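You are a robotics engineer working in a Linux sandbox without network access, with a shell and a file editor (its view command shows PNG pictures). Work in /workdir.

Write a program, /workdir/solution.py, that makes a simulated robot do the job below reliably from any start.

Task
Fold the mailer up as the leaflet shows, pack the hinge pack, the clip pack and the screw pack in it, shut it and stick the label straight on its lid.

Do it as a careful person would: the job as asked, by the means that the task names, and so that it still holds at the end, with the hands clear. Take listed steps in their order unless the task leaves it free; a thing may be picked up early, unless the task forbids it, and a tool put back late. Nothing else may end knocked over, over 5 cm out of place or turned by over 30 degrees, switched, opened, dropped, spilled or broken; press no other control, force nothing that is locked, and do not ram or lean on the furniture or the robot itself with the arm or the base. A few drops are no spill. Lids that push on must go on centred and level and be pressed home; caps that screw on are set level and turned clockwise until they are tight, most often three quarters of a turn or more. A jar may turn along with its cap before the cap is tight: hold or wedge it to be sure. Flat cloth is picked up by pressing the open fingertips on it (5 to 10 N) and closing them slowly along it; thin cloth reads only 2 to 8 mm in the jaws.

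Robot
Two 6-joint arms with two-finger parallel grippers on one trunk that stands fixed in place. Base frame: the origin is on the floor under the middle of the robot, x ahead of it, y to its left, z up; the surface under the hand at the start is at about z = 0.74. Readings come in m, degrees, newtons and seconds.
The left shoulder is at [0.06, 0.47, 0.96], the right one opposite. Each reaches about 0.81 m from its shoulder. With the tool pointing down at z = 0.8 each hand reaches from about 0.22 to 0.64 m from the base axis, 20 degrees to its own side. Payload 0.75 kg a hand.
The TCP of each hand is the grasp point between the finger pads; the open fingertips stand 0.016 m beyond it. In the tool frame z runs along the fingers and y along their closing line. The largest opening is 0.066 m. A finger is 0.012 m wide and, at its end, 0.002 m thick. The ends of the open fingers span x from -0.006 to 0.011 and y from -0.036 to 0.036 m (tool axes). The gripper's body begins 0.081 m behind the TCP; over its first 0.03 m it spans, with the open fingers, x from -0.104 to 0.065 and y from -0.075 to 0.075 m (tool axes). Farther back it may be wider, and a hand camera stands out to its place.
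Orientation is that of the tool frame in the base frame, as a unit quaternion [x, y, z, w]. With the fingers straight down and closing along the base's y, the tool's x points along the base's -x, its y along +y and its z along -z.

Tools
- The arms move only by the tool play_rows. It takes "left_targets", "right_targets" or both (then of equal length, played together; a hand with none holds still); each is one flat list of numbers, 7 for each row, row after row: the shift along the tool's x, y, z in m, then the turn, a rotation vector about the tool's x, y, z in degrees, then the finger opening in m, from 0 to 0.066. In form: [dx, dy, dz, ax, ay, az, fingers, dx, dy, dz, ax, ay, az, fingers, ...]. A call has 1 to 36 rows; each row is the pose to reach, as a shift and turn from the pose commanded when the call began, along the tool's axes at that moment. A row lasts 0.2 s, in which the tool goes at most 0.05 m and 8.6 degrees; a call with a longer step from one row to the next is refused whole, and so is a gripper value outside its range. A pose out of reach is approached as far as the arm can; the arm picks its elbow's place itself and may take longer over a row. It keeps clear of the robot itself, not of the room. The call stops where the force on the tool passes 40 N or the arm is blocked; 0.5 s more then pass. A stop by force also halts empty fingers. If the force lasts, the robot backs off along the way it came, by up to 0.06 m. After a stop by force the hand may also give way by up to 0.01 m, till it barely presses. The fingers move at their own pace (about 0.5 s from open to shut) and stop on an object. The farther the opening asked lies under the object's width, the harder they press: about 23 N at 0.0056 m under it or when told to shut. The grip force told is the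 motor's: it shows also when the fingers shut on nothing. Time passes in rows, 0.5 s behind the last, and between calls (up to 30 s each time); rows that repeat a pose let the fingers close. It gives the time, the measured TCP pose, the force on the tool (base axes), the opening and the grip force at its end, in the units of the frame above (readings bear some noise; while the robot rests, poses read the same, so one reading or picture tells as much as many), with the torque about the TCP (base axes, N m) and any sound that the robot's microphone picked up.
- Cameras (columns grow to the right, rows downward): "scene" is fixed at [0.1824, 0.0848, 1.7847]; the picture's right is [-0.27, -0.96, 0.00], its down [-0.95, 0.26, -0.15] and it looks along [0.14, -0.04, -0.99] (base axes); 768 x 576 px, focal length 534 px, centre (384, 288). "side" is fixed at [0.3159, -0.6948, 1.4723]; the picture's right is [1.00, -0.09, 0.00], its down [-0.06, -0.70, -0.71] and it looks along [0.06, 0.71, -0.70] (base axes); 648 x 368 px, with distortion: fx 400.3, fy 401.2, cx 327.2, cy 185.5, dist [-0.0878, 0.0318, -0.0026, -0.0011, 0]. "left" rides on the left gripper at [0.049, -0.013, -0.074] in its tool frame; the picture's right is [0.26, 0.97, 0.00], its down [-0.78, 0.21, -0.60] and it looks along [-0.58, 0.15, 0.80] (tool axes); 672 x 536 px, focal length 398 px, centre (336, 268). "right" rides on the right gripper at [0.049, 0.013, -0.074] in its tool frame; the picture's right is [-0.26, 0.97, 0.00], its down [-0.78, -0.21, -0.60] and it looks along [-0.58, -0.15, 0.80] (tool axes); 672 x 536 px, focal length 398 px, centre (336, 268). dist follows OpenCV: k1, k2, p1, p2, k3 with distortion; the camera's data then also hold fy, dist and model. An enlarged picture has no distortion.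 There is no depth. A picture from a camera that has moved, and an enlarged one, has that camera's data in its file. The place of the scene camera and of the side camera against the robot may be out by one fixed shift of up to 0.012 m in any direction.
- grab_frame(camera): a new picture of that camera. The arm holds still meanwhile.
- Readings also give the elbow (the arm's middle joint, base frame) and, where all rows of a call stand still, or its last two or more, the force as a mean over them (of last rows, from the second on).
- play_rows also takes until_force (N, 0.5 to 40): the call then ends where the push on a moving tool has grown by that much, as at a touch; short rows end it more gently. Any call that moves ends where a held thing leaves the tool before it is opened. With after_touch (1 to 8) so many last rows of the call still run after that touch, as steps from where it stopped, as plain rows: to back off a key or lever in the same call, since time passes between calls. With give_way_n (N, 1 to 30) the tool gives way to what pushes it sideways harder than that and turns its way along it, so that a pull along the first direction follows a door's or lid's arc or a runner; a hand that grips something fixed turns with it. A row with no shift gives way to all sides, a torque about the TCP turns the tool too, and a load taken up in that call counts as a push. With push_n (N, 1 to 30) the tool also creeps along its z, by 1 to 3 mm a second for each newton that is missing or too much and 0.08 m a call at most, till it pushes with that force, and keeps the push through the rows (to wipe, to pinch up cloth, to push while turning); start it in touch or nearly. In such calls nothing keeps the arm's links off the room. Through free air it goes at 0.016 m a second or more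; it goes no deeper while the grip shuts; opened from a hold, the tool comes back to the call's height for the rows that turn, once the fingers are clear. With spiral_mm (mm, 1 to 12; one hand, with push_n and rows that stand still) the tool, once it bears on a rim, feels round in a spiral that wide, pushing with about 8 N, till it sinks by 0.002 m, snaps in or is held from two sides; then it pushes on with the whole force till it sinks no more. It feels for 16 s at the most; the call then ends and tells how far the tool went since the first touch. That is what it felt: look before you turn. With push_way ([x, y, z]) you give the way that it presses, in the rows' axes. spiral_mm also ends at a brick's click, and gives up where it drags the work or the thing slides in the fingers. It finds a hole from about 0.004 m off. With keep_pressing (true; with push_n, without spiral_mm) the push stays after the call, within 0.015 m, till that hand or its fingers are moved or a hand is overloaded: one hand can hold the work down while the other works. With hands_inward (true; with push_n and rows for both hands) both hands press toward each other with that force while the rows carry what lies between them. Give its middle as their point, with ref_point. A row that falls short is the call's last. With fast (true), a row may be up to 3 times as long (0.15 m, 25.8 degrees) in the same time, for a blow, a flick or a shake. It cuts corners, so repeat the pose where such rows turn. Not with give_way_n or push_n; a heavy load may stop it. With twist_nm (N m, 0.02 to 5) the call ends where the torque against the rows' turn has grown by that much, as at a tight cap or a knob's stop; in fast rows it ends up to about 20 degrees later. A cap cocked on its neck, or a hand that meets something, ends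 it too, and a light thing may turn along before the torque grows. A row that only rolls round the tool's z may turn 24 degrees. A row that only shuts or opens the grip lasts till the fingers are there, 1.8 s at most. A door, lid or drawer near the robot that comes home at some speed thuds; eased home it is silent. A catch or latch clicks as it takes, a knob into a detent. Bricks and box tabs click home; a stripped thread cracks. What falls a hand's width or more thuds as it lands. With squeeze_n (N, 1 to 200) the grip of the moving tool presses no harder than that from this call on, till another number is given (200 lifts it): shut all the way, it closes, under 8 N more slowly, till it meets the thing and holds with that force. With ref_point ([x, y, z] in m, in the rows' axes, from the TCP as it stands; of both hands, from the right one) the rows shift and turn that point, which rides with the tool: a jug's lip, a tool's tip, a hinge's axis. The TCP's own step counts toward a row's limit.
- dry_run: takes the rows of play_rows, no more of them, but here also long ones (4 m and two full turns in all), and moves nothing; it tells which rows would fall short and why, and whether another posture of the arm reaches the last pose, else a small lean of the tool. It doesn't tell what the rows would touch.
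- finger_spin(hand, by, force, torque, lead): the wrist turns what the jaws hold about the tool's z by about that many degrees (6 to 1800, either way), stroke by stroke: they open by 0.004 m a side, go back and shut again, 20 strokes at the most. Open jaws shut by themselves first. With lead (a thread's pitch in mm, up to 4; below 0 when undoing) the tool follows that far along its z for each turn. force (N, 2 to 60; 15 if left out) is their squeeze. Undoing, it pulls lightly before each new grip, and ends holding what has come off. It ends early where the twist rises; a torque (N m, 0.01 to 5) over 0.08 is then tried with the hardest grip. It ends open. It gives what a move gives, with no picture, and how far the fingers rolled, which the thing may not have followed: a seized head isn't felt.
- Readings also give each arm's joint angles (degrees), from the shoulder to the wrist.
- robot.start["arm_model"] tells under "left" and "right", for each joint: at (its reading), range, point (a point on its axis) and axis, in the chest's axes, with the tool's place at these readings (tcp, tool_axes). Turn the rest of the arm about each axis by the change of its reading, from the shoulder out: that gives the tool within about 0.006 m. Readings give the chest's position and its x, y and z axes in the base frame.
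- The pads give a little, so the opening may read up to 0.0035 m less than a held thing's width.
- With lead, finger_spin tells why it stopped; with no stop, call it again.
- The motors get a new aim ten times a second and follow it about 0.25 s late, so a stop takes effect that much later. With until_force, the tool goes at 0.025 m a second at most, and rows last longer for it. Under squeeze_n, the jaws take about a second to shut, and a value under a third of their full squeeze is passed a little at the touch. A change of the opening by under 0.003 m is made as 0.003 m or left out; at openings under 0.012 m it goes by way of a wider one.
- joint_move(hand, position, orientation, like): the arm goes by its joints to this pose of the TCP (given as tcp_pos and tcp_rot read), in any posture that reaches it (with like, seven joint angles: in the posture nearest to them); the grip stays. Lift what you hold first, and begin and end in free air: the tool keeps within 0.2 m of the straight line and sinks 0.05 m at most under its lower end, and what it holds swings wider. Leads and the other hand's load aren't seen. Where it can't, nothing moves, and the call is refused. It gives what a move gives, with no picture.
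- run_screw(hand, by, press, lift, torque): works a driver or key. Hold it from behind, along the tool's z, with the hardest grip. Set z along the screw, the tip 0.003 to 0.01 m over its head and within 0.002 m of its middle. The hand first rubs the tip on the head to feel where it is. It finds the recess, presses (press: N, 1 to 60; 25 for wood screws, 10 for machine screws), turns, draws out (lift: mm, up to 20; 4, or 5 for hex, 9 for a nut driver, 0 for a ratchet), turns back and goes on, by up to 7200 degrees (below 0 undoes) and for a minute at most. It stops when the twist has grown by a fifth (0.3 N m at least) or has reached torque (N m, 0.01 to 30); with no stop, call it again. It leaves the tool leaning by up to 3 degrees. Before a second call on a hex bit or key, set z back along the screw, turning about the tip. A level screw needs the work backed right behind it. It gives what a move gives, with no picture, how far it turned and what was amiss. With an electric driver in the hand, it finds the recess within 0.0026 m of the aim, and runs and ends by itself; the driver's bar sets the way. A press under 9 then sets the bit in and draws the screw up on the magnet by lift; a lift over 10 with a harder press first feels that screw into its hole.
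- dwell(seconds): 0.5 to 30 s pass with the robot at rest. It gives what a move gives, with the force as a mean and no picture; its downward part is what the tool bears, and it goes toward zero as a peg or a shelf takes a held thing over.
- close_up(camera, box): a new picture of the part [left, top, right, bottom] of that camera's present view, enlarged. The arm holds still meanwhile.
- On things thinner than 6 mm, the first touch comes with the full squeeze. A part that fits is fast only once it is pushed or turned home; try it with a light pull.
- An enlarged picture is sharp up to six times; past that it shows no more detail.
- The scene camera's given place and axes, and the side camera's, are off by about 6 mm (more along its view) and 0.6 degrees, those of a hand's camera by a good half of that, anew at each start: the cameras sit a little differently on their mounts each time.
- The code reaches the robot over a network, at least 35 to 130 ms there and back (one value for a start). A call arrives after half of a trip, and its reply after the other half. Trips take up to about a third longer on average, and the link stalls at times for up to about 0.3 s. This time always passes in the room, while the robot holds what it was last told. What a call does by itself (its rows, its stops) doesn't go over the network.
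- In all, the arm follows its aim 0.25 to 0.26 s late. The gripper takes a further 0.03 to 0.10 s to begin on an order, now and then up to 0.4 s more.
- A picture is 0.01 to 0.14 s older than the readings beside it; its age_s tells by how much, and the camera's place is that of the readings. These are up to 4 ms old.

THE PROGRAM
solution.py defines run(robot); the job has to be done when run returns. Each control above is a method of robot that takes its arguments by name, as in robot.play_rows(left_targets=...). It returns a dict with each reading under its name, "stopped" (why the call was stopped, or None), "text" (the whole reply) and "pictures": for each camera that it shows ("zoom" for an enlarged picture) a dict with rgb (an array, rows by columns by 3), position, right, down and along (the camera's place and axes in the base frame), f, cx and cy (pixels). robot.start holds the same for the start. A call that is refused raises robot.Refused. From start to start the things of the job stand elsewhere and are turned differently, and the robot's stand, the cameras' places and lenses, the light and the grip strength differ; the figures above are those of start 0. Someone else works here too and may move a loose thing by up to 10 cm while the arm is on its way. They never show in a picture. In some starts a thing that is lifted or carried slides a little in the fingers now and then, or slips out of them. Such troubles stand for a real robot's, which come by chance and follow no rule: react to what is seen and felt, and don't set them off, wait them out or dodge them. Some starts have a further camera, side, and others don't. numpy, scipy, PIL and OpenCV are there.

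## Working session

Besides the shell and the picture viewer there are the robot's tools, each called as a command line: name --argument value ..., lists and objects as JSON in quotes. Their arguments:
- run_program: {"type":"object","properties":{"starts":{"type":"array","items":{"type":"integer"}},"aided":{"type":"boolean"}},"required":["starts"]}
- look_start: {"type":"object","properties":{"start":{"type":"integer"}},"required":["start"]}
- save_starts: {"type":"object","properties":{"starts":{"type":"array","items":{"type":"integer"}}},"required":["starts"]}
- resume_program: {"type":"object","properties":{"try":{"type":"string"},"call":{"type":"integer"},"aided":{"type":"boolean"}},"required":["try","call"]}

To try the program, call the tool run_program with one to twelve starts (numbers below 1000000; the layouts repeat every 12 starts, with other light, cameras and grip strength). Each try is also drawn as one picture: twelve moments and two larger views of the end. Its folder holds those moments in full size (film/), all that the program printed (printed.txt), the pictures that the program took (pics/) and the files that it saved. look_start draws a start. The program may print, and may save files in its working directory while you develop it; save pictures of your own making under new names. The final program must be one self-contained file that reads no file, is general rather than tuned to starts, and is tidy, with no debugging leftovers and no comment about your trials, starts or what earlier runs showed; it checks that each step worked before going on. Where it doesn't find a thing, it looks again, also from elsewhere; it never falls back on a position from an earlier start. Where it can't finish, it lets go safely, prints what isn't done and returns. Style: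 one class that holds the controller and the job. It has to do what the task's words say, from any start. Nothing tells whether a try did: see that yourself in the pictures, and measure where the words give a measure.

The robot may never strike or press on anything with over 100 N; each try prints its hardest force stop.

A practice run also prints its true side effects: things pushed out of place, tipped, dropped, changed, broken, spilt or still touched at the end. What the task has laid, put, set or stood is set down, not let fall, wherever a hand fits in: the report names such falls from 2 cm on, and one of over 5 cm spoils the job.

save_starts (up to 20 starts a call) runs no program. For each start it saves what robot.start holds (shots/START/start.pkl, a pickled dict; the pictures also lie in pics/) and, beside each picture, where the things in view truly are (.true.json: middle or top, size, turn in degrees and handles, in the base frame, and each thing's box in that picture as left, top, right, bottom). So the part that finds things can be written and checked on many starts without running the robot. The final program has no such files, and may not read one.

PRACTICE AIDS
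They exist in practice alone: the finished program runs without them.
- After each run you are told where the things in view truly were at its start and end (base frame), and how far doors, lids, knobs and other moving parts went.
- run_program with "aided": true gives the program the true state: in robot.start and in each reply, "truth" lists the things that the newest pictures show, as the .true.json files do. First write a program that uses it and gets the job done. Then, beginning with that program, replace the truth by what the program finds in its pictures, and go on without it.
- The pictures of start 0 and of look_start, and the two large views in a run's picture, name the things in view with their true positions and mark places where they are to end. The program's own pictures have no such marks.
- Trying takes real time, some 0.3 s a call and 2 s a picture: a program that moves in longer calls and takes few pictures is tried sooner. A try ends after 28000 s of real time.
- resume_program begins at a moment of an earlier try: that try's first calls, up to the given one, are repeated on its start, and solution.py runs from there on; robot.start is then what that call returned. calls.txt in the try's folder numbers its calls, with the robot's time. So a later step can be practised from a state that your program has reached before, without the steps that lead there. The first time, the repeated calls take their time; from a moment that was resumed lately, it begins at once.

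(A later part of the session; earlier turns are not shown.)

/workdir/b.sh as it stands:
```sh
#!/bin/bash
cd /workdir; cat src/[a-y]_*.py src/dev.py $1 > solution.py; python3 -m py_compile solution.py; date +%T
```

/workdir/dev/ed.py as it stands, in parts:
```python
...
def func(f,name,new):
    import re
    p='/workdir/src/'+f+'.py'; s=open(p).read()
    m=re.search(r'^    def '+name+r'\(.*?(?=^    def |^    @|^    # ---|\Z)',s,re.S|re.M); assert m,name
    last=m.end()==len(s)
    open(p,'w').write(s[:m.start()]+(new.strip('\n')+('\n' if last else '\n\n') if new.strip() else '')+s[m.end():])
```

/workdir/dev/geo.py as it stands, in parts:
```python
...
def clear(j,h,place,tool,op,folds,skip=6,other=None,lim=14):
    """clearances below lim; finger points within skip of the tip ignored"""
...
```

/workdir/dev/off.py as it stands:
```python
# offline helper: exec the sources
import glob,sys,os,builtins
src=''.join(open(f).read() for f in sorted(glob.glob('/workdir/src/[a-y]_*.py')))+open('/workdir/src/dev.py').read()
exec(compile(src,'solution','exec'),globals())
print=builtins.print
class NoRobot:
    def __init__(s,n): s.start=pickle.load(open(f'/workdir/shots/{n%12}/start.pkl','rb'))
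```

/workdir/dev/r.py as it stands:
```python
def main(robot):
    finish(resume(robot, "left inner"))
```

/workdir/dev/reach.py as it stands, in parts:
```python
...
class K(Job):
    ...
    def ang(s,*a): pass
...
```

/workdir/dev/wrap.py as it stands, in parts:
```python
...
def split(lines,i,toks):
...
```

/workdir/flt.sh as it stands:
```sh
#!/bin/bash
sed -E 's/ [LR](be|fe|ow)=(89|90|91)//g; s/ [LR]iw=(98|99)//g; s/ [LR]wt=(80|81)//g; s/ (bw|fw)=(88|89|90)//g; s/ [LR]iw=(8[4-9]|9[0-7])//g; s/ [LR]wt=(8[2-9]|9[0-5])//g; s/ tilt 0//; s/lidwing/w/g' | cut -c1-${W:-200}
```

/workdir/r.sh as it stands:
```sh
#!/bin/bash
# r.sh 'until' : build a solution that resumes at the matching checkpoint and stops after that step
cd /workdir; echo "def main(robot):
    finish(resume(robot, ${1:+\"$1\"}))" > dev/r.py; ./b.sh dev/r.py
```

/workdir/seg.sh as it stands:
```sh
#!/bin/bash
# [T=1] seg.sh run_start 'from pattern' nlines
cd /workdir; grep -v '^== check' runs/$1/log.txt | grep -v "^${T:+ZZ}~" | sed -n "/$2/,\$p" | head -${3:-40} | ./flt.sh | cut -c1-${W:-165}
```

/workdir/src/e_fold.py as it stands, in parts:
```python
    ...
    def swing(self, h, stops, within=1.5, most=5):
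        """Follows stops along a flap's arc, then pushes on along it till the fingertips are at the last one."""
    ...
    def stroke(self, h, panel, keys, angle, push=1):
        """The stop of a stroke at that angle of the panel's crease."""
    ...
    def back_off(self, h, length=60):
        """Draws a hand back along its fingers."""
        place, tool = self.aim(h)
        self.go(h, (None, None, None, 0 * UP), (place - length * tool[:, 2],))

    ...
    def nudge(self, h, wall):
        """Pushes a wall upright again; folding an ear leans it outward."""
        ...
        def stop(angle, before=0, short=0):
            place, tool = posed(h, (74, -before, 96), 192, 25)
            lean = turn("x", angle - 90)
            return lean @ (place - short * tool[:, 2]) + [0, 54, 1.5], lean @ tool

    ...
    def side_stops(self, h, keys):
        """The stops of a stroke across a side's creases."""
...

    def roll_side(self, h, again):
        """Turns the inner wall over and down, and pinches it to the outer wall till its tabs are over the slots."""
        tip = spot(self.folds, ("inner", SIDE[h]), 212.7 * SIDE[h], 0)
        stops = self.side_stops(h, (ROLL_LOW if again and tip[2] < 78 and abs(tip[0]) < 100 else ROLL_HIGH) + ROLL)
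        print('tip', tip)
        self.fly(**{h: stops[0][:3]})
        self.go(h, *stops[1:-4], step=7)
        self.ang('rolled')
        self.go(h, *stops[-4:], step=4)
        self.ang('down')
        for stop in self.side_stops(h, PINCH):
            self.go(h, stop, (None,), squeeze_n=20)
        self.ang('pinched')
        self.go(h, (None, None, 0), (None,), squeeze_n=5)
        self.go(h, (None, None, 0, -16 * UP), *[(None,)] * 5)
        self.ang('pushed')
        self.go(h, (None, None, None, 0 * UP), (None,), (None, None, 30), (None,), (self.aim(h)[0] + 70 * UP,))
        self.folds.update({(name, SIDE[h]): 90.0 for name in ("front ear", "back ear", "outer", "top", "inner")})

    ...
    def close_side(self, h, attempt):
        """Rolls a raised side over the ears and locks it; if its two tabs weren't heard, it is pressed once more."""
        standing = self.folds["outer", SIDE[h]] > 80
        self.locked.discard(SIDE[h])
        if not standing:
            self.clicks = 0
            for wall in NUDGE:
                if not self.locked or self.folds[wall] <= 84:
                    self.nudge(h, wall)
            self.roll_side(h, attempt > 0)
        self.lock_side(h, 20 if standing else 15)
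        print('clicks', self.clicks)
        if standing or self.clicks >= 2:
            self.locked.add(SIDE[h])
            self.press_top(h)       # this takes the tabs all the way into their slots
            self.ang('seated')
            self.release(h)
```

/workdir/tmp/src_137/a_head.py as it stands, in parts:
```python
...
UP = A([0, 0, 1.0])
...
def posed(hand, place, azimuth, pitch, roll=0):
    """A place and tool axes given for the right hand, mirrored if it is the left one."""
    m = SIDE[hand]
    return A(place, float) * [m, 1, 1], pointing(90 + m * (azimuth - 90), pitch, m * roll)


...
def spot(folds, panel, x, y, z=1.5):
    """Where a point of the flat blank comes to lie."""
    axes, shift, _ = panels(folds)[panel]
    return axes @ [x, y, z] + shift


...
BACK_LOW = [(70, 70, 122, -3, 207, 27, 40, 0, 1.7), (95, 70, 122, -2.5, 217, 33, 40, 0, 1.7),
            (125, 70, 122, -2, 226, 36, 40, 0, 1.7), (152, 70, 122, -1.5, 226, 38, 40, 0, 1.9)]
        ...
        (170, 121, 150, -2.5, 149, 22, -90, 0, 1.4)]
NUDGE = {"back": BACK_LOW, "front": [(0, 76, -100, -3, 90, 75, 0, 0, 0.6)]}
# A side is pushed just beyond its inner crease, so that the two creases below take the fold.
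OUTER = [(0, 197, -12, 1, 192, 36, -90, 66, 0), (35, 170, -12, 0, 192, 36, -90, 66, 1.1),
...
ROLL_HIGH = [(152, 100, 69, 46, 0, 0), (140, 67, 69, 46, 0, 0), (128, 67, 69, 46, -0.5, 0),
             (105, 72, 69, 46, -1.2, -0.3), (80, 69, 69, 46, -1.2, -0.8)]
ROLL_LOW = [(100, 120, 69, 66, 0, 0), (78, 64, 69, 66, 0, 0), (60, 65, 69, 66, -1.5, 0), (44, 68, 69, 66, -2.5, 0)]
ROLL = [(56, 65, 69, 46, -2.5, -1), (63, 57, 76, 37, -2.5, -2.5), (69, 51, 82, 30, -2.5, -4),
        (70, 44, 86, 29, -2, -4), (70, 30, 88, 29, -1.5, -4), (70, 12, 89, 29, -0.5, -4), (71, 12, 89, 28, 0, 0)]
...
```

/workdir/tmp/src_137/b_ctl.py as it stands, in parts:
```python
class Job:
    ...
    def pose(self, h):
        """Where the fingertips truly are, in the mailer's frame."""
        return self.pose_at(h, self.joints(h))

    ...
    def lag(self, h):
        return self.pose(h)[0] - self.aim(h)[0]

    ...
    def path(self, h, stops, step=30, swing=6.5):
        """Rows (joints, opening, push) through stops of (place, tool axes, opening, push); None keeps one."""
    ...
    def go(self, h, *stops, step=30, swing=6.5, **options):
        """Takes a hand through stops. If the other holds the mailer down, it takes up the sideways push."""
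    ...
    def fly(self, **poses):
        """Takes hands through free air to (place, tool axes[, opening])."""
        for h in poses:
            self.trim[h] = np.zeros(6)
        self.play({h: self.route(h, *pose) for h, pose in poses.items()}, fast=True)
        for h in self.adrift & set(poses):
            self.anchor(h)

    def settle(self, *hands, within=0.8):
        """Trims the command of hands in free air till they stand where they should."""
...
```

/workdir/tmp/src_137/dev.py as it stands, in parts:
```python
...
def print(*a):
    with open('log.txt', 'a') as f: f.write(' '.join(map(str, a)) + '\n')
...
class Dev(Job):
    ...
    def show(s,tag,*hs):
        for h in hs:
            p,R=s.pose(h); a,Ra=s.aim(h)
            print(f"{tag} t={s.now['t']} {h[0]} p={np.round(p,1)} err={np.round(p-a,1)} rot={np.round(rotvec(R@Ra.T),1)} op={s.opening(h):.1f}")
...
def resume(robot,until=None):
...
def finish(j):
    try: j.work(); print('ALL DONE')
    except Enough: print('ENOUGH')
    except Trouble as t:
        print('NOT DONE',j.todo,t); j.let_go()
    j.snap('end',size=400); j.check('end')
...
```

```bash
cd /workdir && python3 - <<'E'
import sys
sys.path.insert(0,'dev'); from ed import *
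func('e_fold','nudge','''    def nudge_back(self, h):
        """Pushes the back wall upright again; folding an ear leans it outward."""
        stops = [self.stroke(h, "back", BACK_LOW, angle, 0.5) for angle in range(62, 101, 4)]
        place, tool = stops[0][:2]
        self.fly(**{h: (place - 60 * tool[:, 2], tool, 0)})
        self.go(h, *stops, (None,), (None,), step=15)
        self.show('nudged', h); self.ang()
        self.go(h, *[(*stop[:3], 0 * UP) for stop in stops[-3::-2]], step=15)
        self.back_off(h)

    def nudge_front(self, h):
        """Astride the front wall, pushes it in till its ear stands on the floor and then draws it a little back.

        Leaning outward it would lift its ear into the way of a side's top; leaning inward it would be in the way."""
        place, tool = posed(h, (40, spot(self.folds, "front", 0, -109)[1], 44), 90, 88, 84)
        self.fly(**{h: (place + 40 * UP, tool, 30)})
        self.go(h, (place + 20 * UP,))
        self.settle(h, within=2.5)
        self.go(h, (place,), ([place[0], -32, 44], None, None, [0, 0.3, 0]), (None,), (None,), step=5)
        self.show('nudged', h); self.ang()
        place[1] = self.pose(h)[0][1] - 29
        self.go(h, (place + [0, 6, 0], None, None, 0 * UP), step=12)
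        self.swing(h, [(place + [0, y, 0],) for y in (4, 2, 0)], within=0.8, most=2)
        self.show('drawn', h); self.ang()
        self.go(h, (place + [0, 12, 0], None, None, 0 * UP), (place + [0, 12, 45],))
        self.ang('left')
''')
sub('e_fold','''            for wall in NUDGE:
                if not self.locked or self.folds[wall] <= 84:
                    self.nudge(h, wall)
            self.roll_side(h, attempt > 0)''','''            for wall, nudge in (("back", self.nudge_back), ("front", self.nudge_front)):
                if not self.locked or self.folds[wall] <= 84:
                    nudge(h)
            self.roll_side(h, attempt)''')
sub('e_fold','def roll_side(self, h, again):','def roll_side(self, h, attempt):')
sub('e_fold','''        stops = self.side_stops(h, (ROLL_LOW if again and tip[2] < 78 and abs(tip[0]) < 100 else ROLL_HIGH) + ROLL)''',
'''        turned = attempt and tip[2] < (78, 90)[attempt % 2] and abs(tip[0]) < 100
        stops = self.side_stops(h, (ROLL_LOW if turned else ROLL_HIGH) + ROLL)''')
sub('a_head','''NUDGE = {"back": BACK_LOW, "front": [(0, 76, -100, -3, 90, 75, 0, 0, 0.6)]}
''','')
E
grep -n "NUDGE\|nudge(" src/*.py; ./r.sh 'left inner'; cat >> dev/reach.py <<'E'
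E
sed -i "s/^STEPS={/STEPS={'nfL':(LEFT_WORK,E2,lambda j:j.nudge_front('left')),'nfR':(RIGHT_WORK,L,lambda j:j.nudge_front('right')),/" dev/reach.py; python3 dev/reach.py nfL nfR sideL
```

```text
src/e_fold.py:280:                    nudge(h)
04:37:08
nfL     69/61/24  67/62/23  72/60/26  73/59/26  65/63/22  69/62/24  70/61/25  70/62/24  64/63/22
nfR     62/65/21  59/66/19  65/64/22  57/67/18  66/63/23  62/64/21  61/66/20  56/66/18  63/65/21
sideL   54/30/ 6  48/31/ 4  59/28/ 9  56/29/ 8  52/30/ 5  66/26/12  36/33/ 0  68/25/13  35/35/ 0
```

```bash
cd /workdir && sed -i 's/44), 90, 88, 84)/44), 90, 88, 90)/; s/place\[1\] = self.pose(h)\[0\]\[1\] - 29/place[1] = self.pose(h)[0][1] - 30/' src/e_fold.py && python3 dev/reach.py nfL nfR && ./r.sh 'left inner'
```

```text
nfL     70/61/24  67/62/23  72/60/23  73/59/25  65/63/22  69/62/18  70/60/25  70/62/18  64/63/22
nfR     62/65/21  59/66/19  65/64/21  57/67/18  66/63/23  62/64/21  61/66/17  56/66/18  63/65/16
04:37:20
```

resume_program --try "137_start190" --call 412 --aided true

```text
start 190: the program ran to its end; ended at 738 s after 74 calls; force stops 0; side effects: none; picture: runs/139_start190/film.png
truly, at the start (base frame, m): mailer middle [0.409, -0.11, 0.741], turned 58.0 degrees; hinge pack middle [0.45, 0.251, 0.748], turned -151.0 degrees; mailer inside top [0.406, -0.108, 0.743], turned 58.0 degrees; clip pack middle [0.342, 0.339, 0.748], turned -58.0 degrees; screw pack middle [0.627, 0.353, 0.748], turned -71.0 degrees; label middle [0.432, -0.352, 0.815], turned -99.0 degrees; mailer right lid wing middle [0.327, 0.066, 0.741], turned to 0.0 degrees (shut 90.0, open 0.0); mailer left back ear middle [0.278, -0.169, 0.741], turned to 0.0 degrees (shut 90.0, open 0.0); mailer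 right back ear middle [0.403, 0.033, 0.741], turned to 0.0 degrees (shut 90.0, open 0.0); mailer back wall middle [0.339, -0.067, 0.741], turned to -0.0 degrees (shut 90.0, open 0.0); mailer left outer wall middle [0.343, -0.217, 0.741], turned to -0.0 degrees (shut 90.0, open 0.0); mailer left wall top middle [0.326, -0.243, 0.741], turned to 0.0 degrees (shut 90.0, open 0.0); mailer left lid wing middle [0.215, -0.116, 0.741], turned to 0.0 degrees (shut 90.0, open 0.0); mailer lid middle [0.272, -0.025, 0.741], turned to -0.0 degrees (shut 90.0, open 0.0); mailer tuck flap middle [0.207, 0.015, 0.741], turned to -0.0 degrees (shut 90.0, open 0.0); mailer left inner wall middle [0.311, -0.269, 0.741], turned to 0.0 degrees (shut 90.0, open 0.0)
truly, at the end (base frame, m): mailer middle [0.395, -0.014, 0.742], turned -87.0 degrees; hinge pack middle [0.507, 0.293, 0.748], turned -151.0 degrees; mailer inside top [0.399, -0.014, 0.743], turned -87.0 degrees; clip pack middle [0.342, 0.339, 0.748], turned -58.0 degrees; screw pack middle [0.627, 0.353, 0.748], turned -71.0 degrees; label middle [0.432, -0.352, 0.815], turned -99.0 degrees; label feeder middle [0.472, -0.358, 0.777], turned -99.0 degrees; mailer right inner wall middle [0.405, -0.201, 0.742], turned to 0.5 degrees (shut 90.0, open 0.0); mailer right front ear middle [0.335, -0.133, 0.767], turned to -30.3 degrees (shut 90.0, open 0.0); mailer right wall top middle [0.403, -0.17, 0.742], turned to -0.5 degrees (shut 90.0, open 0.0); mailer right lid wing middle [0.458, -0.118, 0.85], turned to 0.1 degrees (shut 90.0, open 0.0); mailer left lid wing middle [0.444, 0.096, 0.85], turned to 6.2 degrees (shut 90.0, open 0.0); mailer right outer wall middle [0.402, -0.14, 0.742], turned to 0.3 degrees (shut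 90.0, open 0.0); mailer left wall top middle [0.39, 0.081, 0.796], turned to 95.0 degrees (shut 90.0, open 0.0); mailer right back ear middle [0.461, -0.128, 0.767], turned to -11.4 degrees (shut 90.0, open 0.0); mailer left front ear middle [0.359, 0.079, 0.768], turned to 89.5 degrees (shut 90.0, open 0.0)
truly, parts that move: mailer right lid wing turns from 90 (shut) to 0 (open) degrees: 0 at the start, 0 to 0.1 on the way, 0.1 at the end; mailer left back ear turns from 90 (shut) to 0 (open) degrees: 0 at the start, 0 to 94.5 on the way, 89.5 at the end; mailer right back ear turns from 90 (shut) to 0 (open) degrees: 0 at the start, -11.4 to 0 on the way, -11.4 at the end; mailer back wall turns from 90 (shut) to 0 (open) degrees: -0 at the start, -0 to 87.3 on the way, 87.1 at the end; mailer left outer wall turns from 90 (shut) to 0 (open) degrees: -0 at the start, -0 to 90.7 on the way, 89.5 at the end; mailer left wall top turns from 90 (shut) to 0 (open) degrees: 0 at the start, 0 to 98.2 on the way, 95 at the end; mailer left lid wing turns from 90 (shut) to 0 (open) degrees: 0 at the start, -0.7 to 11.7 on the way, 6.2 at the end; mailer lid turns from 90 (shut) to 0 (open) degrees: -0 at the start, -0 to 0.7 on the way, 0.4 at the end
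```

```bash
cd /workdir; W=200 ./seg.sh 139_start190 '=====' 40
```

```text
===== the left inner wall 0 412 641.4
  #1 held box [-0.  5.  2.] 1  bw=75 fw=79 lid=1 Rbe=-11 Rfe=-30
nudged t=658.4 l p=[-72.4  51.3  71. ] err=[-2.4  2.8  1.6] rot=[ 0.7 -0.1  0.3] op=0.0
  #2  box [-1.  2.  2.] 2  fw=79 Lbe=88 Liw=18 Lw=-1 Lwt=36 Rbe=-11 Rfe=-30
nudged t=673.2 l p=[-39.4 -40.7  42.7] err=[ 0.6 -8.7 -1.3] rot=[-0.5  0.5 -0.8] op=30.8
  #3  box [-1.  2.  2.] 2  fw=92 Lbe=84 Liw=18 Low=49 Lwt=36 Rbe=-11 Rfe=-30
drawn t=675.8 l p=[-41.2 -70.1  43.5] err=[-1.2  0.6 -0.5] rot=[ 0.1 -0.1  0.1] op=30.0
  #4  box [-1.  2.  2.] 2  bw=87 Liw=18 Low=49 Rbe=-11 Rfe=-30
  #5 left box [-1.  2.  2.] 2  bw=87 Liw=18 Lwt=36 Rbe=-11 Rfe=-30
tip [-93.58   0.    82.23]
  #6 rolled box [-0.  2.  2.] 2  Lbe=94 Lfe=97 Liw=32 Lwt=79 Rbe=-11 Rfe=-30
STOP 445 stopped in row 8 (left hand): the held thing left the tool; the commanded pose is now the measured one
  #7 down box [-0.  2.  2.] 2  Lbe=92 Liw=60 Lwt=98 Rbe=-11 Rfe=-30
STOP 452 stopped in row 2 (left hand): the held thing left the tool; the commanded pose is now the measured one
  #8 pinched box [-0.  3.  2.] 1  Liw=109 Lwt=71 Rbe=-11 Rfe=-30
TEXT 458 706.8 heard: click, click
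  #9 pushed box [-0.  3.  2.] 1  Liw=100 Rbe=-11 Rfe=-30
  #10 locked box [-0.  3.  2.] 1  Lw=6 Rbe=-11 Rfe=-30
clicks 2
  #11 seated box [-0.  3.  2.] 1  Rbe=-11 Rfe=-30
  #12 look box [-1.  4.  3.] 0  Lw=6 Rbe=-11 Rfe=-30
     fit 0.777 [390.7 -14.7] -87.0 front=81 back=86 outerL=90 topL=90(95) innerL=90
aside [380.  90.]
ENOUGH
  #13 end box [-1.  4.  3.] 0  Lw=6 Rbe=-11 Rfe=-30
```

```bash
cd /workdir && python3 - <<'E'
import sys
sys.path.insert(0,'dev'); from ed import *
sub('e_fold','''        self.go(h, *[(*stop[:3], 0 * UP) for stop in stops[-3::-2]], step=15)
        self.back_off(h)
''','''        self.go(h, *[(*stop[:3], 0 * UP) for stop in stops[-3::-2]], step=15)
        self.back_off(h)
        self.folds["back"] = 87.0
''')
sub('e_fold','''        self.ang('left')
''','''        self.ang('left', h)
        self.folds["front"] = 88.5
''')
E
cat > dev/t6.py <<'E'
def main(robot):
    j=resume(robot,'left inner'); first=[1]
    def nf(h):
        if not first: return Job.nudge_front(j,h)
        first.clear()
        stops = [j.stroke(h, 'front', [(0, 76, -100, -3, 90, 75, 0, 0, 0.6)], angle, 0.5) for angle in range(62, 101, 4)]
        place, tool = stops[0][:2]
        j.fly(**{h: (place - 60 * tool[:, 2], tool, 0)})
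        j.go(h, *stops, (None,), (None,), step=15)
        j.go(h, *[(*stop[:3], 0 * UP) for stop in stops[-3::-2]], step=15)
        j.back_off(h)
    j.nudge_front=nf
    finish(j)
E
./b.sh dev/t6.py
```

```text
04:40:39
```

resume_program --try "137_start190" --call 412 --aided true

```text
start 190: the program ran to its end; ended at 641 s after 0 calls; force stops 0; side effects: none; picture: runs/140_start190/film.png
truly, at the start (base frame, m): mailer middle [0.409, -0.11, 0.741], turned 58.0 degrees; hinge pack middle [0.45, 0.251, 0.748], turned -151.0 degrees; mailer inside top [0.406, -0.108, 0.743], turned 58.0 degrees; clip pack middle [0.342, 0.339, 0.748], turned -58.0 degrees; screw pack middle [0.627, 0.353, 0.748], turned -71.0 degrees; label middle [0.432, -0.352, 0.815], turned -99.0 degrees; mailer right lid wing middle [0.327, 0.066, 0.741], turned to 0.0 degrees (shut 90.0, open 0.0); mailer left back ear middle [0.278, -0.169, 0.741], turned to 0.0 degrees (shut 90.0, open 0.0); mailer right back ear middle [0.403, 0.033, 0.741], turned to 0.0 degrees (shut 90.0, open 0.0); mailer back wall middle [0.339, -0.067, 0.741], turned to -0.0 degrees (shut 90.0, open 0.0); mailer left outer wall middle [0.343, -0.217, 0.741], turned to -0.0 degrees (shut 90.0, open 0.0); mailer left wall top middle [0.326, -0.243, 0.741], turned to 0.0 degrees (shut 90.0, open 0.0); mailer left lid wing middle [0.215, -0.116, 0.741], turned to 0.0 degrees (shut 90.0, open 0.0); mailer lid middle [0.272, -0.025, 0.741], turned to -0.0 degrees (shut 90.0, open 0.0); mailer tuck flap middle [0.207, 0.015, 0.741], turned to -0.0 degrees (shut 90.0, open 0.0); mailer left inner wall middle [0.311, -0.269, 0.741], turned to 0.0 degrees (shut 90.0, open 0.0)
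truly, at the end (base frame, m): mailer middle [0.396, -0.015, 0.741], turned -87.0 degrees; hinge pack middle [0.507, 0.293, 0.748], turned -151.0 degrees; mailer inside top [0.4, -0.015, 0.743], turned -87.0 degrees; clip pack middle [0.342, 0.339, 0.748], turned -58.0 degrees; screw pack middle [0.627, 0.353, 0.748], turned -71.0 degrees; label middle [0.432, -0.352, 0.815], turned -99.0 degrees; label feeder middle [0.472, -0.358, 0.777], turned -99.0 degrees; mailer right inner wall middle [0.404, -0.202, 0.742], turned to 0.5 degrees (shut 90.0, open 0.0); mailer left inner wall middle [0.39, 0.113, 0.816], turned to 18.0 degrees (shut 90.0, open 0.0); mailer right front ear middle [0.331, -0.133, 0.765], turned to -30.3 degrees (shut 90.0, open 0.0); mailer right wall top middle [0.403, -0.172, 0.742], turned to -0.5 degrees (shut 90.0, open 0.0); mailer left wall top middle [0.39, 0.119, 0.787], turned to 35.8 degrees (shut 90.0, open 0.0); mailer right lid wing middle [0.482, -0.118, 0.846], turned to 0.1 degrees (shut 90.0, open 0.0); mailer right outer wall middle [0.401, -0.141, 0.742], turned to 0.1 degrees (shut 90.0, open 0.0); mailer left lid wing middle [0.469, 0.095, 0.847], turned to 11.7 degrees (shut 90.0, open 0.0); mailer right back ear middle [0.466, -0.13, 0.766], turned to -11.4 degrees (shut 90.0, open 0.0)
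truly, parts that move: mailer right lid wing turns from 90 (shut) to 0 (open) degrees: 0 at the start, 0 to 0.1 on the way, 0.1 at the end; mailer left back ear turns from 90 (shut) to 0 (open) degrees: 0 at the start, 0 to 0 on the way, 0 at the end; mailer right back ear turns from 90 (shut) to 0 (open) degrees: 0 at the start, -11.4 to 0 on the way, -11.4 at the end; mailer back wall turns from 90 (shut) to 0 (open) degrees: -0 at the start, -0 to -0 on the way, -0 at the end; mailer left outer wall turns from 90 (shut) to 0 (open) degrees: -0 at the start, -0 to -0 on the way, -0 at the end; mailer left wall top turns from 90 (shut) to 0 (open) degrees: 0 at the start, 0 to 35.8 on the way, 35.8 at the end; mailer left lid wing turns from 90 (shut) to 0 (open) degrees: 0 at the start, 0 to 11.7 on the way, 11.7 at the end; mailer lid turns from 90 (shut) to 0 (open) degrees: -0 at the start, -0 to -0 on the way, -0 at the end
```

```bash
cd /workdir; W=200 ./seg.sh 140_start190 '=====' 60 | sed 's/ Rbe=-11//; s/ Rfe=-30//'
```

```text
===== the left inner wall 0 412 641.4
Traceback (most recent call last):
  File "solution.py", line 2072, in run
    try: main(robot)
  File "solution.py", line 2160, in main
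    finish(j)
  File "solution.py", line 2140, in finish
    try: j.work(); print('ALL DONE')
  File "solution.py", line 1999, in work
    self.fold_tray()
  File "solution.py", line 1974, in fold_tray
    self.fold_end("left", LEFT_WORK, LEFT_WORK)
  File "solution.py", line 1964, in fold_end
    self.achieve(f"the {h} inner wall", where, lambda attempt: self.close_side(h, attempt),
  File "solution.py", line 2125, in f
    return getattr(Job,name)(j,*a,**k)
  File "solution.py", line 1948, in achieve
    for attempt in self.attempts(what, tries):
  File "solution.py", line 2119, in _attempts
    print('=====',what,a,j.n,j.now['t']); j.check(f'{what}{a}'.replace(' ','_')); yield a
  File "solution.py", line 2050, in check
    d={k:v for k,v in s.__dict__.items() if k!='robot'}; dump(d,f'ck_{name}.pkl'); print(f'== checkpoint {name} call {s.n} t={s.now["t"]}')
  File "solution.py", line 2023, in dump
    def dump(o,p): pickle.dump(_enc(o),open(p,'wb'))
AttributeError: Can't get local object 'main.<locals>.nf'
```

```bash
cd /workdir && sed -i 's/def nf(h):/def nf(j,h):/; s/j.nudge_front=nf/Dev.nudge_front=nf/' dev/t6.py && ./b.sh dev/t6.py
```

```text
04:41:16
```

resume_program --try "137_start190" --call 412 --aided true

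```text
start 190: the program ran to its end; ended at 970 s after 239 calls; force stops 0; side effects: none; picture: runs/141_start190/film.png
truly, at the start (base frame, m): mailer middle [0.409, -0.11, 0.741], turned 58.0 degrees; hinge pack middle [0.45, 0.251, 0.748], turned -151.0 degrees; mailer inside top [0.406, -0.108, 0.743], turned 58.0 degrees; clip pack middle [0.342, 0.339, 0.748], turned -58.0 degrees; screw pack middle [0.627, 0.353, 0.748], turned -71.0 degrees; label middle [0.432, -0.352, 0.815], turned -99.0 degrees; mailer right lid wing middle [0.327, 0.066, 0.741], turned to 0.0 degrees (shut 90.0, open 0.0); mailer left back ear middle [0.278, -0.169, 0.741], turned to 0.0 degrees (shut 90.0, open 0.0); mailer right back ear middle [0.403, 0.033, 0.741], turned to 0.0 degrees (shut 90.0, open 0.0); mailer back wall middle [0.339, -0.067, 0.741], turned to -0.0 degrees (shut 90.0, open 0.0); mailer left outer wall middle [0.343, -0.217, 0.741], turned to -0.0 degrees (shut 90.0, open 0.0); mailer left wall top middle [0.326, -0.243, 0.741], turned to 0.0 degrees (shut 90.0, open 0.0); mailer left lid wing middle [0.215, -0.116, 0.741], turned to 0.0 degrees (shut 90.0, open 0.0); mailer lid middle [0.272, -0.025, 0.741], turned to -0.0 degrees (shut 90.0, open 0.0); mailer tuck flap middle [0.207, 0.015, 0.741], turned to -0.0 degrees (shut 90.0, open 0.0); mailer left inner wall middle [0.311, -0.269, 0.741], turned to 0.0 degrees (shut 90.0, open 0.0)
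truly, at the end (base frame, m): mailer middle [0.393, -0.004, 0.741], turned -86.0 degrees; hinge pack middle [0.507, 0.293, 0.748], turned -151.0 degrees; mailer inside top [0.397, -0.004, 0.743], turned -86.0 degrees; clip pack middle [0.342, 0.339, 0.748], turned -58.0 degrees; screw pack middle [0.627, 0.353, 0.748], turned -71.0 degrees; label middle [0.432, -0.352, 0.815], turned -99.0 degrees; label feeder middle [0.472, -0.358, 0.777], turned -99.0 degrees; mailer right inner wall middle [0.405, -0.191, 0.742], turned to 0.5 degrees (shut 90.0, open 0.0); mailer left wall top middle [0.385, 0.13, 0.787], turned to 46.4 degrees (shut 90.0, open 0.0); mailer right front ear middle [0.334, -0.124, 0.767], turned to -30.3 degrees (shut 90.0, open 0.0); mailer right wall top middle [0.403, -0.161, 0.742], turned to -0.5 degrees (shut 90.0, open 0.0); mailer left lid wing middle [0.446, 0.106, 0.85], turned to 6.1 degrees (shut 90.0, open 0.0); mailer right lid wing middle [0.461, -0.107, 0.85], turned to 0.1 degrees (shut 90.0, open 0.0); mailer left inner wall middle [0.387, 0.104, 0.798], turned to 66.3 degrees (shut 90.0, open 0.0); mailer left outer wall middle [0.386, 0.112, 0.762], turned to 48.9 degrees (shut 90.0, open 0.0); mailer right outer wall middle [0.401, -0.13, 0.742], turned to 0.2 degrees (shut 90.0, open 0.0)
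truly, parts that move: mailer right lid wing turns from 90 (shut) to 0 (open) degrees: 0 at the start, 0 to 0.1 on the way, 0.1 at the end; mailer left back ear turns from 90 (shut) to 0 (open) degrees: 0 at the start, 0 to 94 on the way, 83.8 at the end; mailer right back ear turns from 90 (shut) to 0 (open) degrees: 0 at the start, -11.4 to 0 on the way, -11.4 at the end; mailer back wall turns from 90 (shut) to 0 (open) degrees: -0 at the start, -0 to 92.5 on the way, 86 at the end; mailer left outer wall turns from 90 (shut) to 0 (open) degrees: -0 at the start, -0 to 90.6 on the way, 48.9 at the end; mailer left wall top turns from 90 (shut) to 0 (open) degrees: 0 at the start, 0 to 85.6 on the way, 46.4 at the end; mailer left lid wing turns from 90 (shut) to 0 (open) degrees: 0 at the start, -0.8 to 11.7 on the way, 6.1 at the end; mailer lid turns from 90 (shut) to 0 (open) degrees: -0 at the start, -0 to 0.7 on the way, 0.4 at the end
```

```bash
cd /workdir; W=200 ./seg.sh 141_start190 '=====' 60 | sed 's/ Rbe=-11//; s/ Rfe=-30//'
```

```text
===== the left inner wall 0 412 641.4
  #1 held box [-0.  5.  2.] 1  bw=75 fw=79 lid=1
nudged t=658.1 l p=[-72.1  52.   71. ] err=[-2.1  3.6  1.6] rot=[ 0.6 -0.2  0. ] op=0.0
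  #2  box [-1.  2.  2.] 2  fw=79 Lbe=88 Liw=18 Lw=-1 Lwt=36
tip [-93.58   0.    82.23]
  #3 rolled box [-0.  3.  2.] 1  fw=92 Lbe=93 Lfe=96 Liw=43 Lwt=66
STOP 437 stopped in row 8 (left hand): the held thing left the tool; the commanded pose is now the measured one
  #4 down box [-0.  3.  2.] 1  fw=92 Liw=83 Low=88 Lwt=77
STOP 443 stopped in row 2 (left hand): the held thing left the tool; the commanded pose is now the measured one
  #5 pinched box [1. 3. 2.] 1  fw=91 Liw=110 Lwt=70
  #6 pushed box [1. 3. 2.] 1  fw=91 Liw=109 Lwt=71
  #7 locked box [1. 3. 2.] 1  Lbe=82 Liw=75 Lw=6 Low=46 Lwt=47
clicks 0
  #8 look box [-0.  4.  2.] 0  Liw=65 Lw=6 Low=48 Lwt=42
     fit 0.932 [390.6 -15.4] -87.4 front=93 back=85 outerL=46(48) topL=50(42) innerL=48(65)
===== the left inner wall 1 469 722.7
  #9 held box [-0.  4.  2.] 0  bw=86 fw=91
nudged t=740.6 l p=[-72.3  51.3  70.9] err=[-2.3  2.9  1.5] rot=[0.4 0.1 0.1] op=0.0
  #10  box [-1.  1.  2.] 1  fw=91 Lbe=88 Liw=65 Lw=2 Lwt=42
nudged t=755.5 l p=[-37.2 -40.4  41.6] err=[ 2.8 -8.4 -2.4] rot=[-0.8  0.3 -0.6] op=30.8
  #11  box [-1.  2.  2.] 1  bw=87 fw=92 Lbe=84 Liw=65 Low=47 Lwt=42
  more 1.8 0.2
drawn t=759.1 l p=[-39.1 -69.6  43.4] err=[ 0.9  0.8 -0.6] rot=[-0.1 -0.2  0.3] op=30.0
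  #12  box [-1.  2.  2.] 1  bw=87 Liw=65 Low=47 Lwt=42
  #13 left box [-1.  2.  2.] 1  bw=87 Liw=65 Lwt=42
tip [-93.04   0.    79.38]
  #14 rolled box [-1.  2.  2.] 1  Liw=70 Lw=6 Low=85 Lwt=45
  #15 down box [-1.  2.  2.] 1  Lwt=64
  #16 pinched box [-0.  3.  2.] 0  Liw=112 Lwt=68
  #17 pushed box [-0.  3.  2.] 0  Liw=111 Lwt=69
  #18 locked box [-0.  3.  2.] 0  Lbe=82 Liw=76 Lw=6 Low=46 Lwt=46
clicks 0
  #19 look box [0. 5. 2.] 0  Liw=66 Lw=6 Low=48 Lwt=42
     fit 0.925 [391.1 -13.1] -87.1 front=91 back=84 outerL=47(48) topL=74(42) innerL=23(66)
===== the left inner wall 2 529 804.3
  #20 held box [0. 4. 2.] 0  bw=86
nudged t=820.0 l p=[-71.7  50.4  71.2] err=[-1.7  1.9  1.8] rot=[ 0.6  0.1 -0.1] op=0.0
  #21  box [-0.  1.  2.] 2  bw=92 Lbe=88 Liw=66 Lw=2 Lwt=42
nudged t=836.1 l p=[-38.5 -40.2  41.9] err=[ 1.5 -8.2 -2.1] rot=[-0.5  0.6 -1.1] op=30.8
  #22  box [-0.  2.  2.] 1  bw=87 fw=92 Lbe=84 Liw=66 Low=48 Lwt=42
  more 1.1 0.1
drawn t=839.8 l p=[-40.3 -69.9  43.9] err=[-0.3  0.3 -0.1] rot=[ 0.3 -0.1  0.1] op=30.0
  #23  box [0. 3. 2.] 1  bw=87 Liw=66 Low=48
  #24 left box [0. 3. 2.] 1  bw=87 Liw=66 Low=48 Lwt=42
tip [-89.81   0.    78.87]
  #25 rolled box [0. 3. 2.] 1  Liw=78 Lw=6 Low=84 Lwt=58
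  #26 down box [0. 3. 2.] 1  Liw=80
  #27 pinched box [-1.  2.  2.] 1  Liw=80 Low=88 Lwt=75
  #28 pushed box [-1.  2.  2.] 1  Liw=80 Low=88 Lwt=75
  #29 locked box [-8.  0.  2.] 1  Lbe=84 Liw=77 Lw=6 Low=49 Lwt=45
clicks 0
  #30 look box [-1.  3.  2.] 1  Liw=66 Lw=6 Low=48 Lwt=45
     fit 0.916 [388.9  -4.9] -86.7 front=88 back=86 outerL=47(48) topL=49(45) innerL=66(66)
===== the left inner wall 3 588 886.7
  #31 held box [-1.  3.  2.] 1  bw=87
nudged t=903.9 l p=[-72.1  50.6  71.7] err=[-2.1  2.1  2.3] rot=[0.1 0.2 0. ] op=0.0
  #32  box [-1.  1.  2.] 2  bw=92 Lbe=88 Liw=66 Lw=3 Lwt=45
nudged t=918.2 l p=[-39.1 -40.   42.7] err=[ 0.9 -8.  -1.3] rot=[-0.6  0.7 -0.9] op=30.8
  #33  box [0. 2. 2.] 1  bw=87 fw=92 Lbe=84 Liw=66 Low=48 Lwt=45
drawn t=920.8 l p=[-40.7 -69.3  44.4] err=[-0.7  0.8  0.4] rot=[ 0.2 -0.1 -0.1] op=30.0
```

```bash
cd /workdir && for r in 139 141; do grep -A7 ' pinched box' runs/${r}_start190/log.txt | grep -E '^~|pinched|pushed' | cut -c1-100; done; tail -12 runs/141_start190/log.txt | grep -v '^~' | cut -c1-150; grep -n "squeeze" runs/141_start190/calls.txt | cut -c1-60 | head -3; python3 - <<'E'
import glob,re
import numpy as np
# slide of the finger during the push, all runs
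out=[]
for f in sorted(glob.glob('/workdir/runs/13[07]_start*/log.txt')):
    L=[l for l in open(f)]
    for i,l in enumerate(L):
        m=re.search(r'([lr]) p=\[([^]]*)\] e=\[([^]]*)\] F=\[  0.   0. -16.\] op=(9|10|8)\b',l)
        if m and float(m[2].split()[2])<20: out.append(float(m[3].split()[2]))
print(np.round(out,1))
E
```

```text
  #8 pinched box [-0.  3.  2.] 1 tilt 0  fw=89 Lbe=90 Lfe=90 Liw=109 Low=90 Lwt=71 Rbe=-11 Rfe=-30
~ 457 t=704.4 l p=[-93.5 -17.3  11.8] e=[-1.5 -0.3 -0.2] F=[0. 0. 0.] op=9 | r p=[ 79.1 -14.9   2.7]
~ 458 t=706.8 l p=[-93.5 -20.    4. ] e=[-1.5 -3.  -7.9] F=[  0.   0. -16.] op=9 | r p=[ 78.8 -14.9 
  #9 pushed box [-0.  3.  2.] 1 tilt 0  fw=89 Lbe=90 Lfe=90 Liw=100 Low=90 Lwt=81 Rbe=-11 Rfe=-30
~ 461 t=709.8 l p=[-92.3 -17.8  80.8] e=[-0.3 -0.8 -1.1] F=[0. 0. 0.] op=30 | r p=[ 79.  -15.1   2.7
~ 464 t=712.7 l p=[-94.1 -15.8  70.3] e=[-1.1 -1.8  0.3] F=[0. 0. 0.] op=0 | r p=[ 79.  -15.1   2.7]
~ 465 t=713.4 l p=[-94.3 -14.4  67.5] e=[-1.3 -0.4 -2.5] F=[0. 0. 0.] op=0 | r p=[ 79.  -15.1   2.7]
  #5 pinched box [1. 3. 2.] 1 tilt 0  fw=91 Lbe=90 Lfe=90 Liw=110 Low=90 Lwt=70 Rbe=-11 Rfe=-30
~ 449 t=699.1 l p=[-92.9 -18.   10.6] e=[-0.9 -1.  -1.4] F=[0. 0. 0.] op=9 | r p=[ 78.8 -15.6   2.4]
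~ 450 t=701.5 l p=[-92.8 -18.   10.3] e=[-0.8 -1.  -1.7] F=[  0.   0. -16.] op=9 | r p=[ 78.7 -15.6 
  #6 pushed box [1. 3. 2.] 1 tilt 0  fw=91 Lbe=90 Lfe=90 Liw=109 Low=90 Lwt=71 Rbe=-11 Rfe=-30
~ 453 t=704.5 l p=[-93.6 -17.4  80. ] e=[-1.6 -0.4 -2. ] F=[0. 0. 0.] op=30 | r p=[ 79.  -15.7   2.6
~ 456 t=707.4 l p=[-94.1 -14.5  70.3] e=[-1.1 -0.5  0.3] F=[0. 0. 0.] op=0 | r p=[ 79.1 -15.7   2.6]
~ 457 t=708.1 l p=[-94.6 -15.1  68.4] e=[-1.6 -1.1 -1.6] F=[0. 0. 0.] op=0 | r p=[ 79.1 -15.7   2.6]
~ 458 t=708.9 l p=[-91.2 -13.9  70.4] e=[1.8 0.1 0.4] F=[0. 0. 0.] op=0 | r p=[ 79.1 -15.7   2.6] e=
  #16 pinched box [-0.  3.  2.] 0 tilt 0  fw=89 Lbe=90 Lfe=90 Liw=112 Low=90 Lwt=68 Rbe=-11 Rfe=-30
~ 515 t=785.3 l p=[-94.4 -15.5  11.3] e=[-2.4  1.5 -0.6] F=[0. 0. 0.] op=9 | r p=[ 77.2 -15.2   2.4]
~ 516 t=787.7 l p=[-94.1 -15.6  11.1] e=[-2.2  1.4 -0.9] F=[  0.   0. -16.] op=9 | r p=[ 77.2 -15.1 
  #17 pushed box [-0.  3.  2.] 0 tilt 0  fw=89 Lbe=90 Lfe=90 Liw=111 Low=90 Lwt=69 Rbe=-11 Rfe=-30
~ 519 t=790.8 l p=[-92.3 -17.6  81.6] e=[-0.3 -0.6 -0.3] F=[0. 0. 0.] op=30 | r p=[ 77.2 -15.2   2.4
~ 521 t=792.7 l p=[-93.4 -14.5  70.1] e=[-0.4 -0.5  0.1] F=[0. 0. 0.] op=0 | r p=[ 77.4 -15.3   2.4]
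~ 522 t=795.5 l p=[-94.7 -14.6  57.4] e=[-1.7 -0.6 -0.6] F=[  0.   0. -15.] op=0 | r p=[ 77.3 -15.1 
  #27 pinched box [-1.  2.  2.] 1 tilt 0  fw=88 Lbe=89 Lfe=89 Liw=80 Low=88 Lwt=75 Rbe=-11 Rfe=-30
~ 574 t=867.6 l p=[-73.1 -21.7  25.2] e=[18.9 -4.7 13.3] F=[0. 0. 0.] op=0 | r p=[ 78.2 -14.7   2.2]
~ 575 t=870.0 l p=[-72.1 -22.4  24. ] e=[19.9 -5.4 12.1] F=[  0.   0. -16.] op=0 | r p=[ 78.1 -14.7 
  #28 pushed box [-1.  2.  2.] 1 tilt 0  fw=88 Lbe=89 Lfe=89 Liw=80 Low=88 Lwt=75 Rbe=-11 Rfe=-30
~ 578 t=873.0 l p=[-90.6 -18.8  81.8] e=[ 1.4 -1.8 -0.1] F=[0. 0. 0.] op=30 | r p=[ 75.3 -17.2   2.4
~ 580 t=875.3 l p=[-93.2 -14.3  69.9] e=[-0.2 -0.3 -0.1] F=[0. 0. 0.] op=0 | r p=[ 75.3 -17.2   2.4]
~ 581 t=878.1 l p=[-93.7 -14.7  58.2] e=[-0.7 -0.7  0.2] F=[  0.   0. -15.] op=0 | r p=[ 75.2 -17.1 
  #38 pinched box [1. 3. 2.] 1 tilt 0  fw=89 Lbe=90 Lfe=90 Liw=110 Low=90 Lwt=70 Rbe=-11 Rfe=-30
~ 632 t=946.4 l p=[-92.9 -16.4  13. ] e=[-0.9  0.6  1. ] F=[0. 0. 0.] op=9 | r p=[ 78.5 -14.4   2.3]
~ 633 t=948.8 l p=[-92.7 -16.6  12.6] e=[-0.7  0.4  0.7] F=[  0.   0. -16.] op=9 | r p=[ 78.6 -14.3 
  #39 pushed box [1. 3. 2.] 1 tilt 0  fw=89 Lbe=90 Lfe=90 Liw=108 Low=90 Lwt=72 Rbe=-11 Rfe=-30
~ 636 t=951.9 l p=[-93.1 -15.1  82.2] e=[-1.1  1.9  0.2] F=[0. 0. 0.] op=30 | r p=[ 78.6 -14.4   2.4
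~ 638 t=954.0 l p=[-92.  -13.9  69.1] e=[ 1.   0.1 -0.9] F=[0. 0. 0.] op=0 | r p=[ 78.6 -14.4   2.4]
~ 639 t=955.0 l p=[-95.2 -13.8  68.6] e=[-2.2  0.2 -1.4] F=[0. 0. 0.] op=0 | r p=[ 78.6 -14.4   2.4]
~ 640 t=955.9 l p=[-92.1 -13.6  71.5] e=[0.9 0.4 1.5] F=[0. 0. 0.] op=0 | r p=[ 78.6 -14.4   2.4] e=
  #40 locked box [1. 3. 2.] 1 tilt 0  fw=89 Lbe=82 Lfe=89 Liw=72 Llidwing=6 Low=46 Lwt=50 Rbe=-11 Rfe=-30
clicks 0
  #41 look box [-1.  4.  2.] 1 tilt 0  Lfe=89 Liw=66 Llidwing=6 Low=49 Lwt=46 Rfe=-30
     fit 0.933 [388.8  -4.9] -86.6 front=91 back=84 outerL=49(49) topL=48(46) innerL=52(66)
NOT DONE the left inner wall 4 tries did not do it
  #42 end box [-1.  4.  2.] 1 tilt 0  Lfe=89 Liw=66 Llidwing=6 Low=49 Lwt=46 Rfe=-30
== checkpoint end call 651 t=969.3
[ -2.6  -9.6  -6.5 -10.4  -0.2  -9.6  -2.   -3.4  -9.7  -9.9  -7.1  -9.9
 -10.1  -9.7  -7.2  -9.3   0.7  -9.7   0.4  -0.1  -9.1 -10.1  -9.5  -9.7
  -8.1  -9.6  -9.6  -9.9  -7.4 -10.2  -8.3 -10.3   0.3  -9.4  -9.3  -9.3
  -8.   -9.2  -7.9  -8.   -9.2  -9.8  -7.6  -8.5  -6.5  -8.3  -2.3  -1.2]
```

```bash
cd /workdir && python3 - <<'E'
import sys
sys.path.insert(0,'dev'); from ed import *
sub('e_fold','''        turned = attempt and tip[2] < (78, 90)[attempt % 2] and abs(tip[0]) < 100
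        stops = self.side_stops(h, (ROLL_LOW if turned else ROLL_HIGH) + ROLL)''','''        stops = self.side_stops(h, (ROLL_LOW if again and abs(tip[0]) < 100 else ROLL_HIGH) + ROLL)''')
sub('e_fold','def roll_side(self, h, attempt):','def roll_side(self, h, again):')
sub('e_fold','self.roll_side(h, attempt)','self.roll_side(h, attempt > 0)')
sub('e_fold','''        self.go(h, (None, None, 0, -16 * UP), *[(None,)] * 5)
        self.ang('pushed')
''','''        for force in (16, 22, 27):      # the fingers drag the inner wall down
            self.go(h, (None, None, 0, -force * UP), *[(None,)] * 5)
            self.ang('pushed')
            if self.clicks >= 2 or self.lag(h)[2] < -6:
                break
''')
E
./b.sh dev/t6.py
```

```text
04:52:53
```

resume_program --try "137_start190" --call 412 --aided true

```text
start 190: the program ran to its end; ended at 821 s after 136 calls; force stops 0; side effects: none; picture: runs/142_start190/film.png
truly, at the start (base frame, m): mailer middle [0.409, -0.11, 0.741], turned 58.0 degrees; hinge pack middle [0.45, 0.251, 0.748], turned -151.0 degrees; mailer inside top [0.406, -0.108, 0.743], turned 58.0 degrees; clip pack middle [0.342, 0.339, 0.748], turned -58.0 degrees; screw pack middle [0.627, 0.353, 0.748], turned -71.0 degrees; label middle [0.432, -0.352, 0.815], turned -99.0 degrees; mailer right lid wing middle [0.327, 0.066, 0.741], turned to 0.0 degrees (shut 90.0, open 0.0); mailer left back ear middle [0.278, -0.169, 0.741], turned to 0.0 degrees (shut 90.0, open 0.0); mailer right back ear middle [0.403, 0.033, 0.741], turned to 0.0 degrees (shut 90.0, open 0.0); mailer back wall middle [0.339, -0.067, 0.741], turned to -0.0 degrees (shut 90.0, open 0.0); mailer left outer wall middle [0.343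, -0.217, 0.741], turned to -0.0 degrees (shut 90.0, open 0.0); mailer left wall top middle [0.326, -0.243, 0.741], turned to 0.0 degrees (shut 90.0, open 0.0); mailer left lid wing middle [0.215, -0.116, 0.741], turned to 0.0 degrees (shut 90.0, open 0.0); mailer lid middle [0.272, -0.025, 0.741], turned to -0.0 degrees (shut 90.0, open 0.0); mailer tuck flap middle [0.207, 0.015, 0.741], turned to -0.0 degrees (shut 90.0, open 0.0); mailer left inner wall middle [0.311, -0.269, 0.741], turned to 0.0 degrees (shut 90.0, open 0.0)
truly, at the end (base frame, m): mailer middle [0.397, -0.013, 0.741], turned -87.0 degrees; hinge pack middle [0.507, 0.293, 0.748], turned -151.0 degrees; mailer inside top [0.401, -0.013, 0.743], turned -87.0 degrees; clip pack middle [0.342, 0.339, 0.748], turned -58.0 degrees; screw pack middle [0.627, 0.353, 0.748], turned -71.0 degrees; label middle [0.432, -0.352, 0.815], turned -99.0 degrees; label feeder middle [0.472, -0.358, 0.777], turned -99.0 degrees; mailer right inner wall middle [0.407, -0.2, 0.742], turned to 0.5 degrees (shut 90.0, open 0.0); mailer right front ear middle [0.337, -0.132, 0.767], turned to -30.3 degrees (shut 90.0, open 0.0); mailer right lid wing middle [0.46, -0.116, 0.85], turned to 0.1 degrees (shut 90.0, open 0.0); mailer right wall top middle [0.405, -0.169, 0.742], turned to -0.5 degrees (shut 90.0, open 0.0); mailer left lid wing middle [0.446, 0.097, 0.85], turned to 6.4 degrees (shut 90.0, open 0.0); mailer right outer wall middle [0.404, -0.139, 0.742], turned to 0.3 degrees (shut 90.0, open 0.0); mailer left wall top middle [0.391, 0.082, 0.796], turned to 93.6 degrees (shut 90.0, open 0.0); mailer right back ear middle [0.463, -0.127, 0.767], turned to -11.4 degrees (shut 90.0, open 0.0); mailer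 left front ear middle [0.36, 0.08, 0.768], turned to 89.5 degrees (shut 90.0, open 0.0)
truly, parts that move: mailer right lid wing turns from 90 (shut) to 0 (open) degrees: 0 at the start, 0 to 0.1 on the way, 0.1 at the end; mailer left back ear turns from 90 (shut) to 0 (open) degrees: 0 at the start, 0 to 94.1 on the way, 89.4 at the end; mailer right back ear turns from 90 (shut) to 0 (open) degrees: 0 at the start, -11.4 to 0 on the way, -11.4 at the end; mailer back wall turns from 90 (shut) to 0 (open) degrees: -0 at the start, -0 to 87.3 on the way, 87.1 at the end; mailer left outer wall turns from 90 (shut) to 0 (open) degrees: -0 at the start, -0 to 90.6 on the way, 89.5 at the end; mailer left wall top turns from 90 (shut) to 0 (open) degrees: 0 at the start, 0 to 95 on the way, 93.6 at the end; mailer left lid wing turns from 90 (shut) to 0 (open) degrees: 0 at the start, -0.6 to 11.7 on the way, 6.4 at the end; mailer lid turns from 90 (shut) to 0 (open) degrees: -0 at the start, -0 to 0.7 on the way, 0.3 at the end
```

```bash
cd /workdir; grep -E '^=====|pinched|pushed|down box|^clicks|STOP.*force|^tip|F=\[  0.   0. -(16|22|27).\] op=9' runs/142_start190/log.txt | sed 's/ Rbe=-11//; s/ Rfe=-30//; s/ | r p.*//; s/Lbe=90 Lfe=90 //' | cut -c1-120
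```

```text
===== the left inner wall 0 412 641.4
tip [-93.58   0.    82.23]
  #4 down box [-1.  3.  2.] 2 tilt 0  fw=92 Lbe=89 Lfe=89 Liw=83 Low=88 Lwt=77
  #5 pinched box [1. 5. 2.] 1 tilt 0  fw=91 Liw=111 Low=90 Lwt=69
~ 450 t=700.7 l p=[-93.4 -18.7   4.6] e=[-1.4 -1.7 -7.3] F=[  0.   0. -16.] op=9
  #6 pushed box [1. 5. 2.] 1 tilt 0  fw=91 Liw=109 Low=90 Lwt=71
clicks 0
===== the left inner wall 1 470 720.5
tip [-89.26   0.    79.45]
  #16 down box [-1.  3.  2.] 1 tilt 0  fw=88 Lbe=89 Lfe=89 Liw=97 Low=88 Lwt=64
  #17 pinched box [-1.  4.  2.] 0 tilt 0  fw=88 Liw=112 Low=90 Lwt=68
~ 518 t=787.8 l p=[-93.8 -15.   11.4] e=[-1.8  2.  -0.6] F=[  0.   0. -16.] op=9
  #18 pushed box [-1.  4.  2.] 0 tilt 0  fw=88 Liw=110 Low=90 Lwt=70
~ 521 t=790.0 l p=[-93.5 -15.1  11.2] e=[-1.5  1.9 -0.7] F=[  0.   0. -22.] op=9
  #19 pushed box [-1.  4.  2.] 0 tilt 0  fw=88 Liw=108 Low=90 Lwt=72
~ 524 t=792.2 l p=[-93.8 -15.6   8.3] e=[-1.8  1.4 -3.6] F=[  0.   0. -27.] op=9
  #20 pushed box [-1.  4.  2.] 0 tilt 0  fw=88 Liw=105 Low=90 Lwt=76
clicks 2
```

```bash
cd /workdir && sed -i 's/for force in (16, 22, 27):/for force in (16, 23, 29):/' src/e_fold.py && rm -rf tmp/src_143 && cp -r src tmp/src_143 && ./b.sh dev/full.py
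```

```text
04:59:15
```

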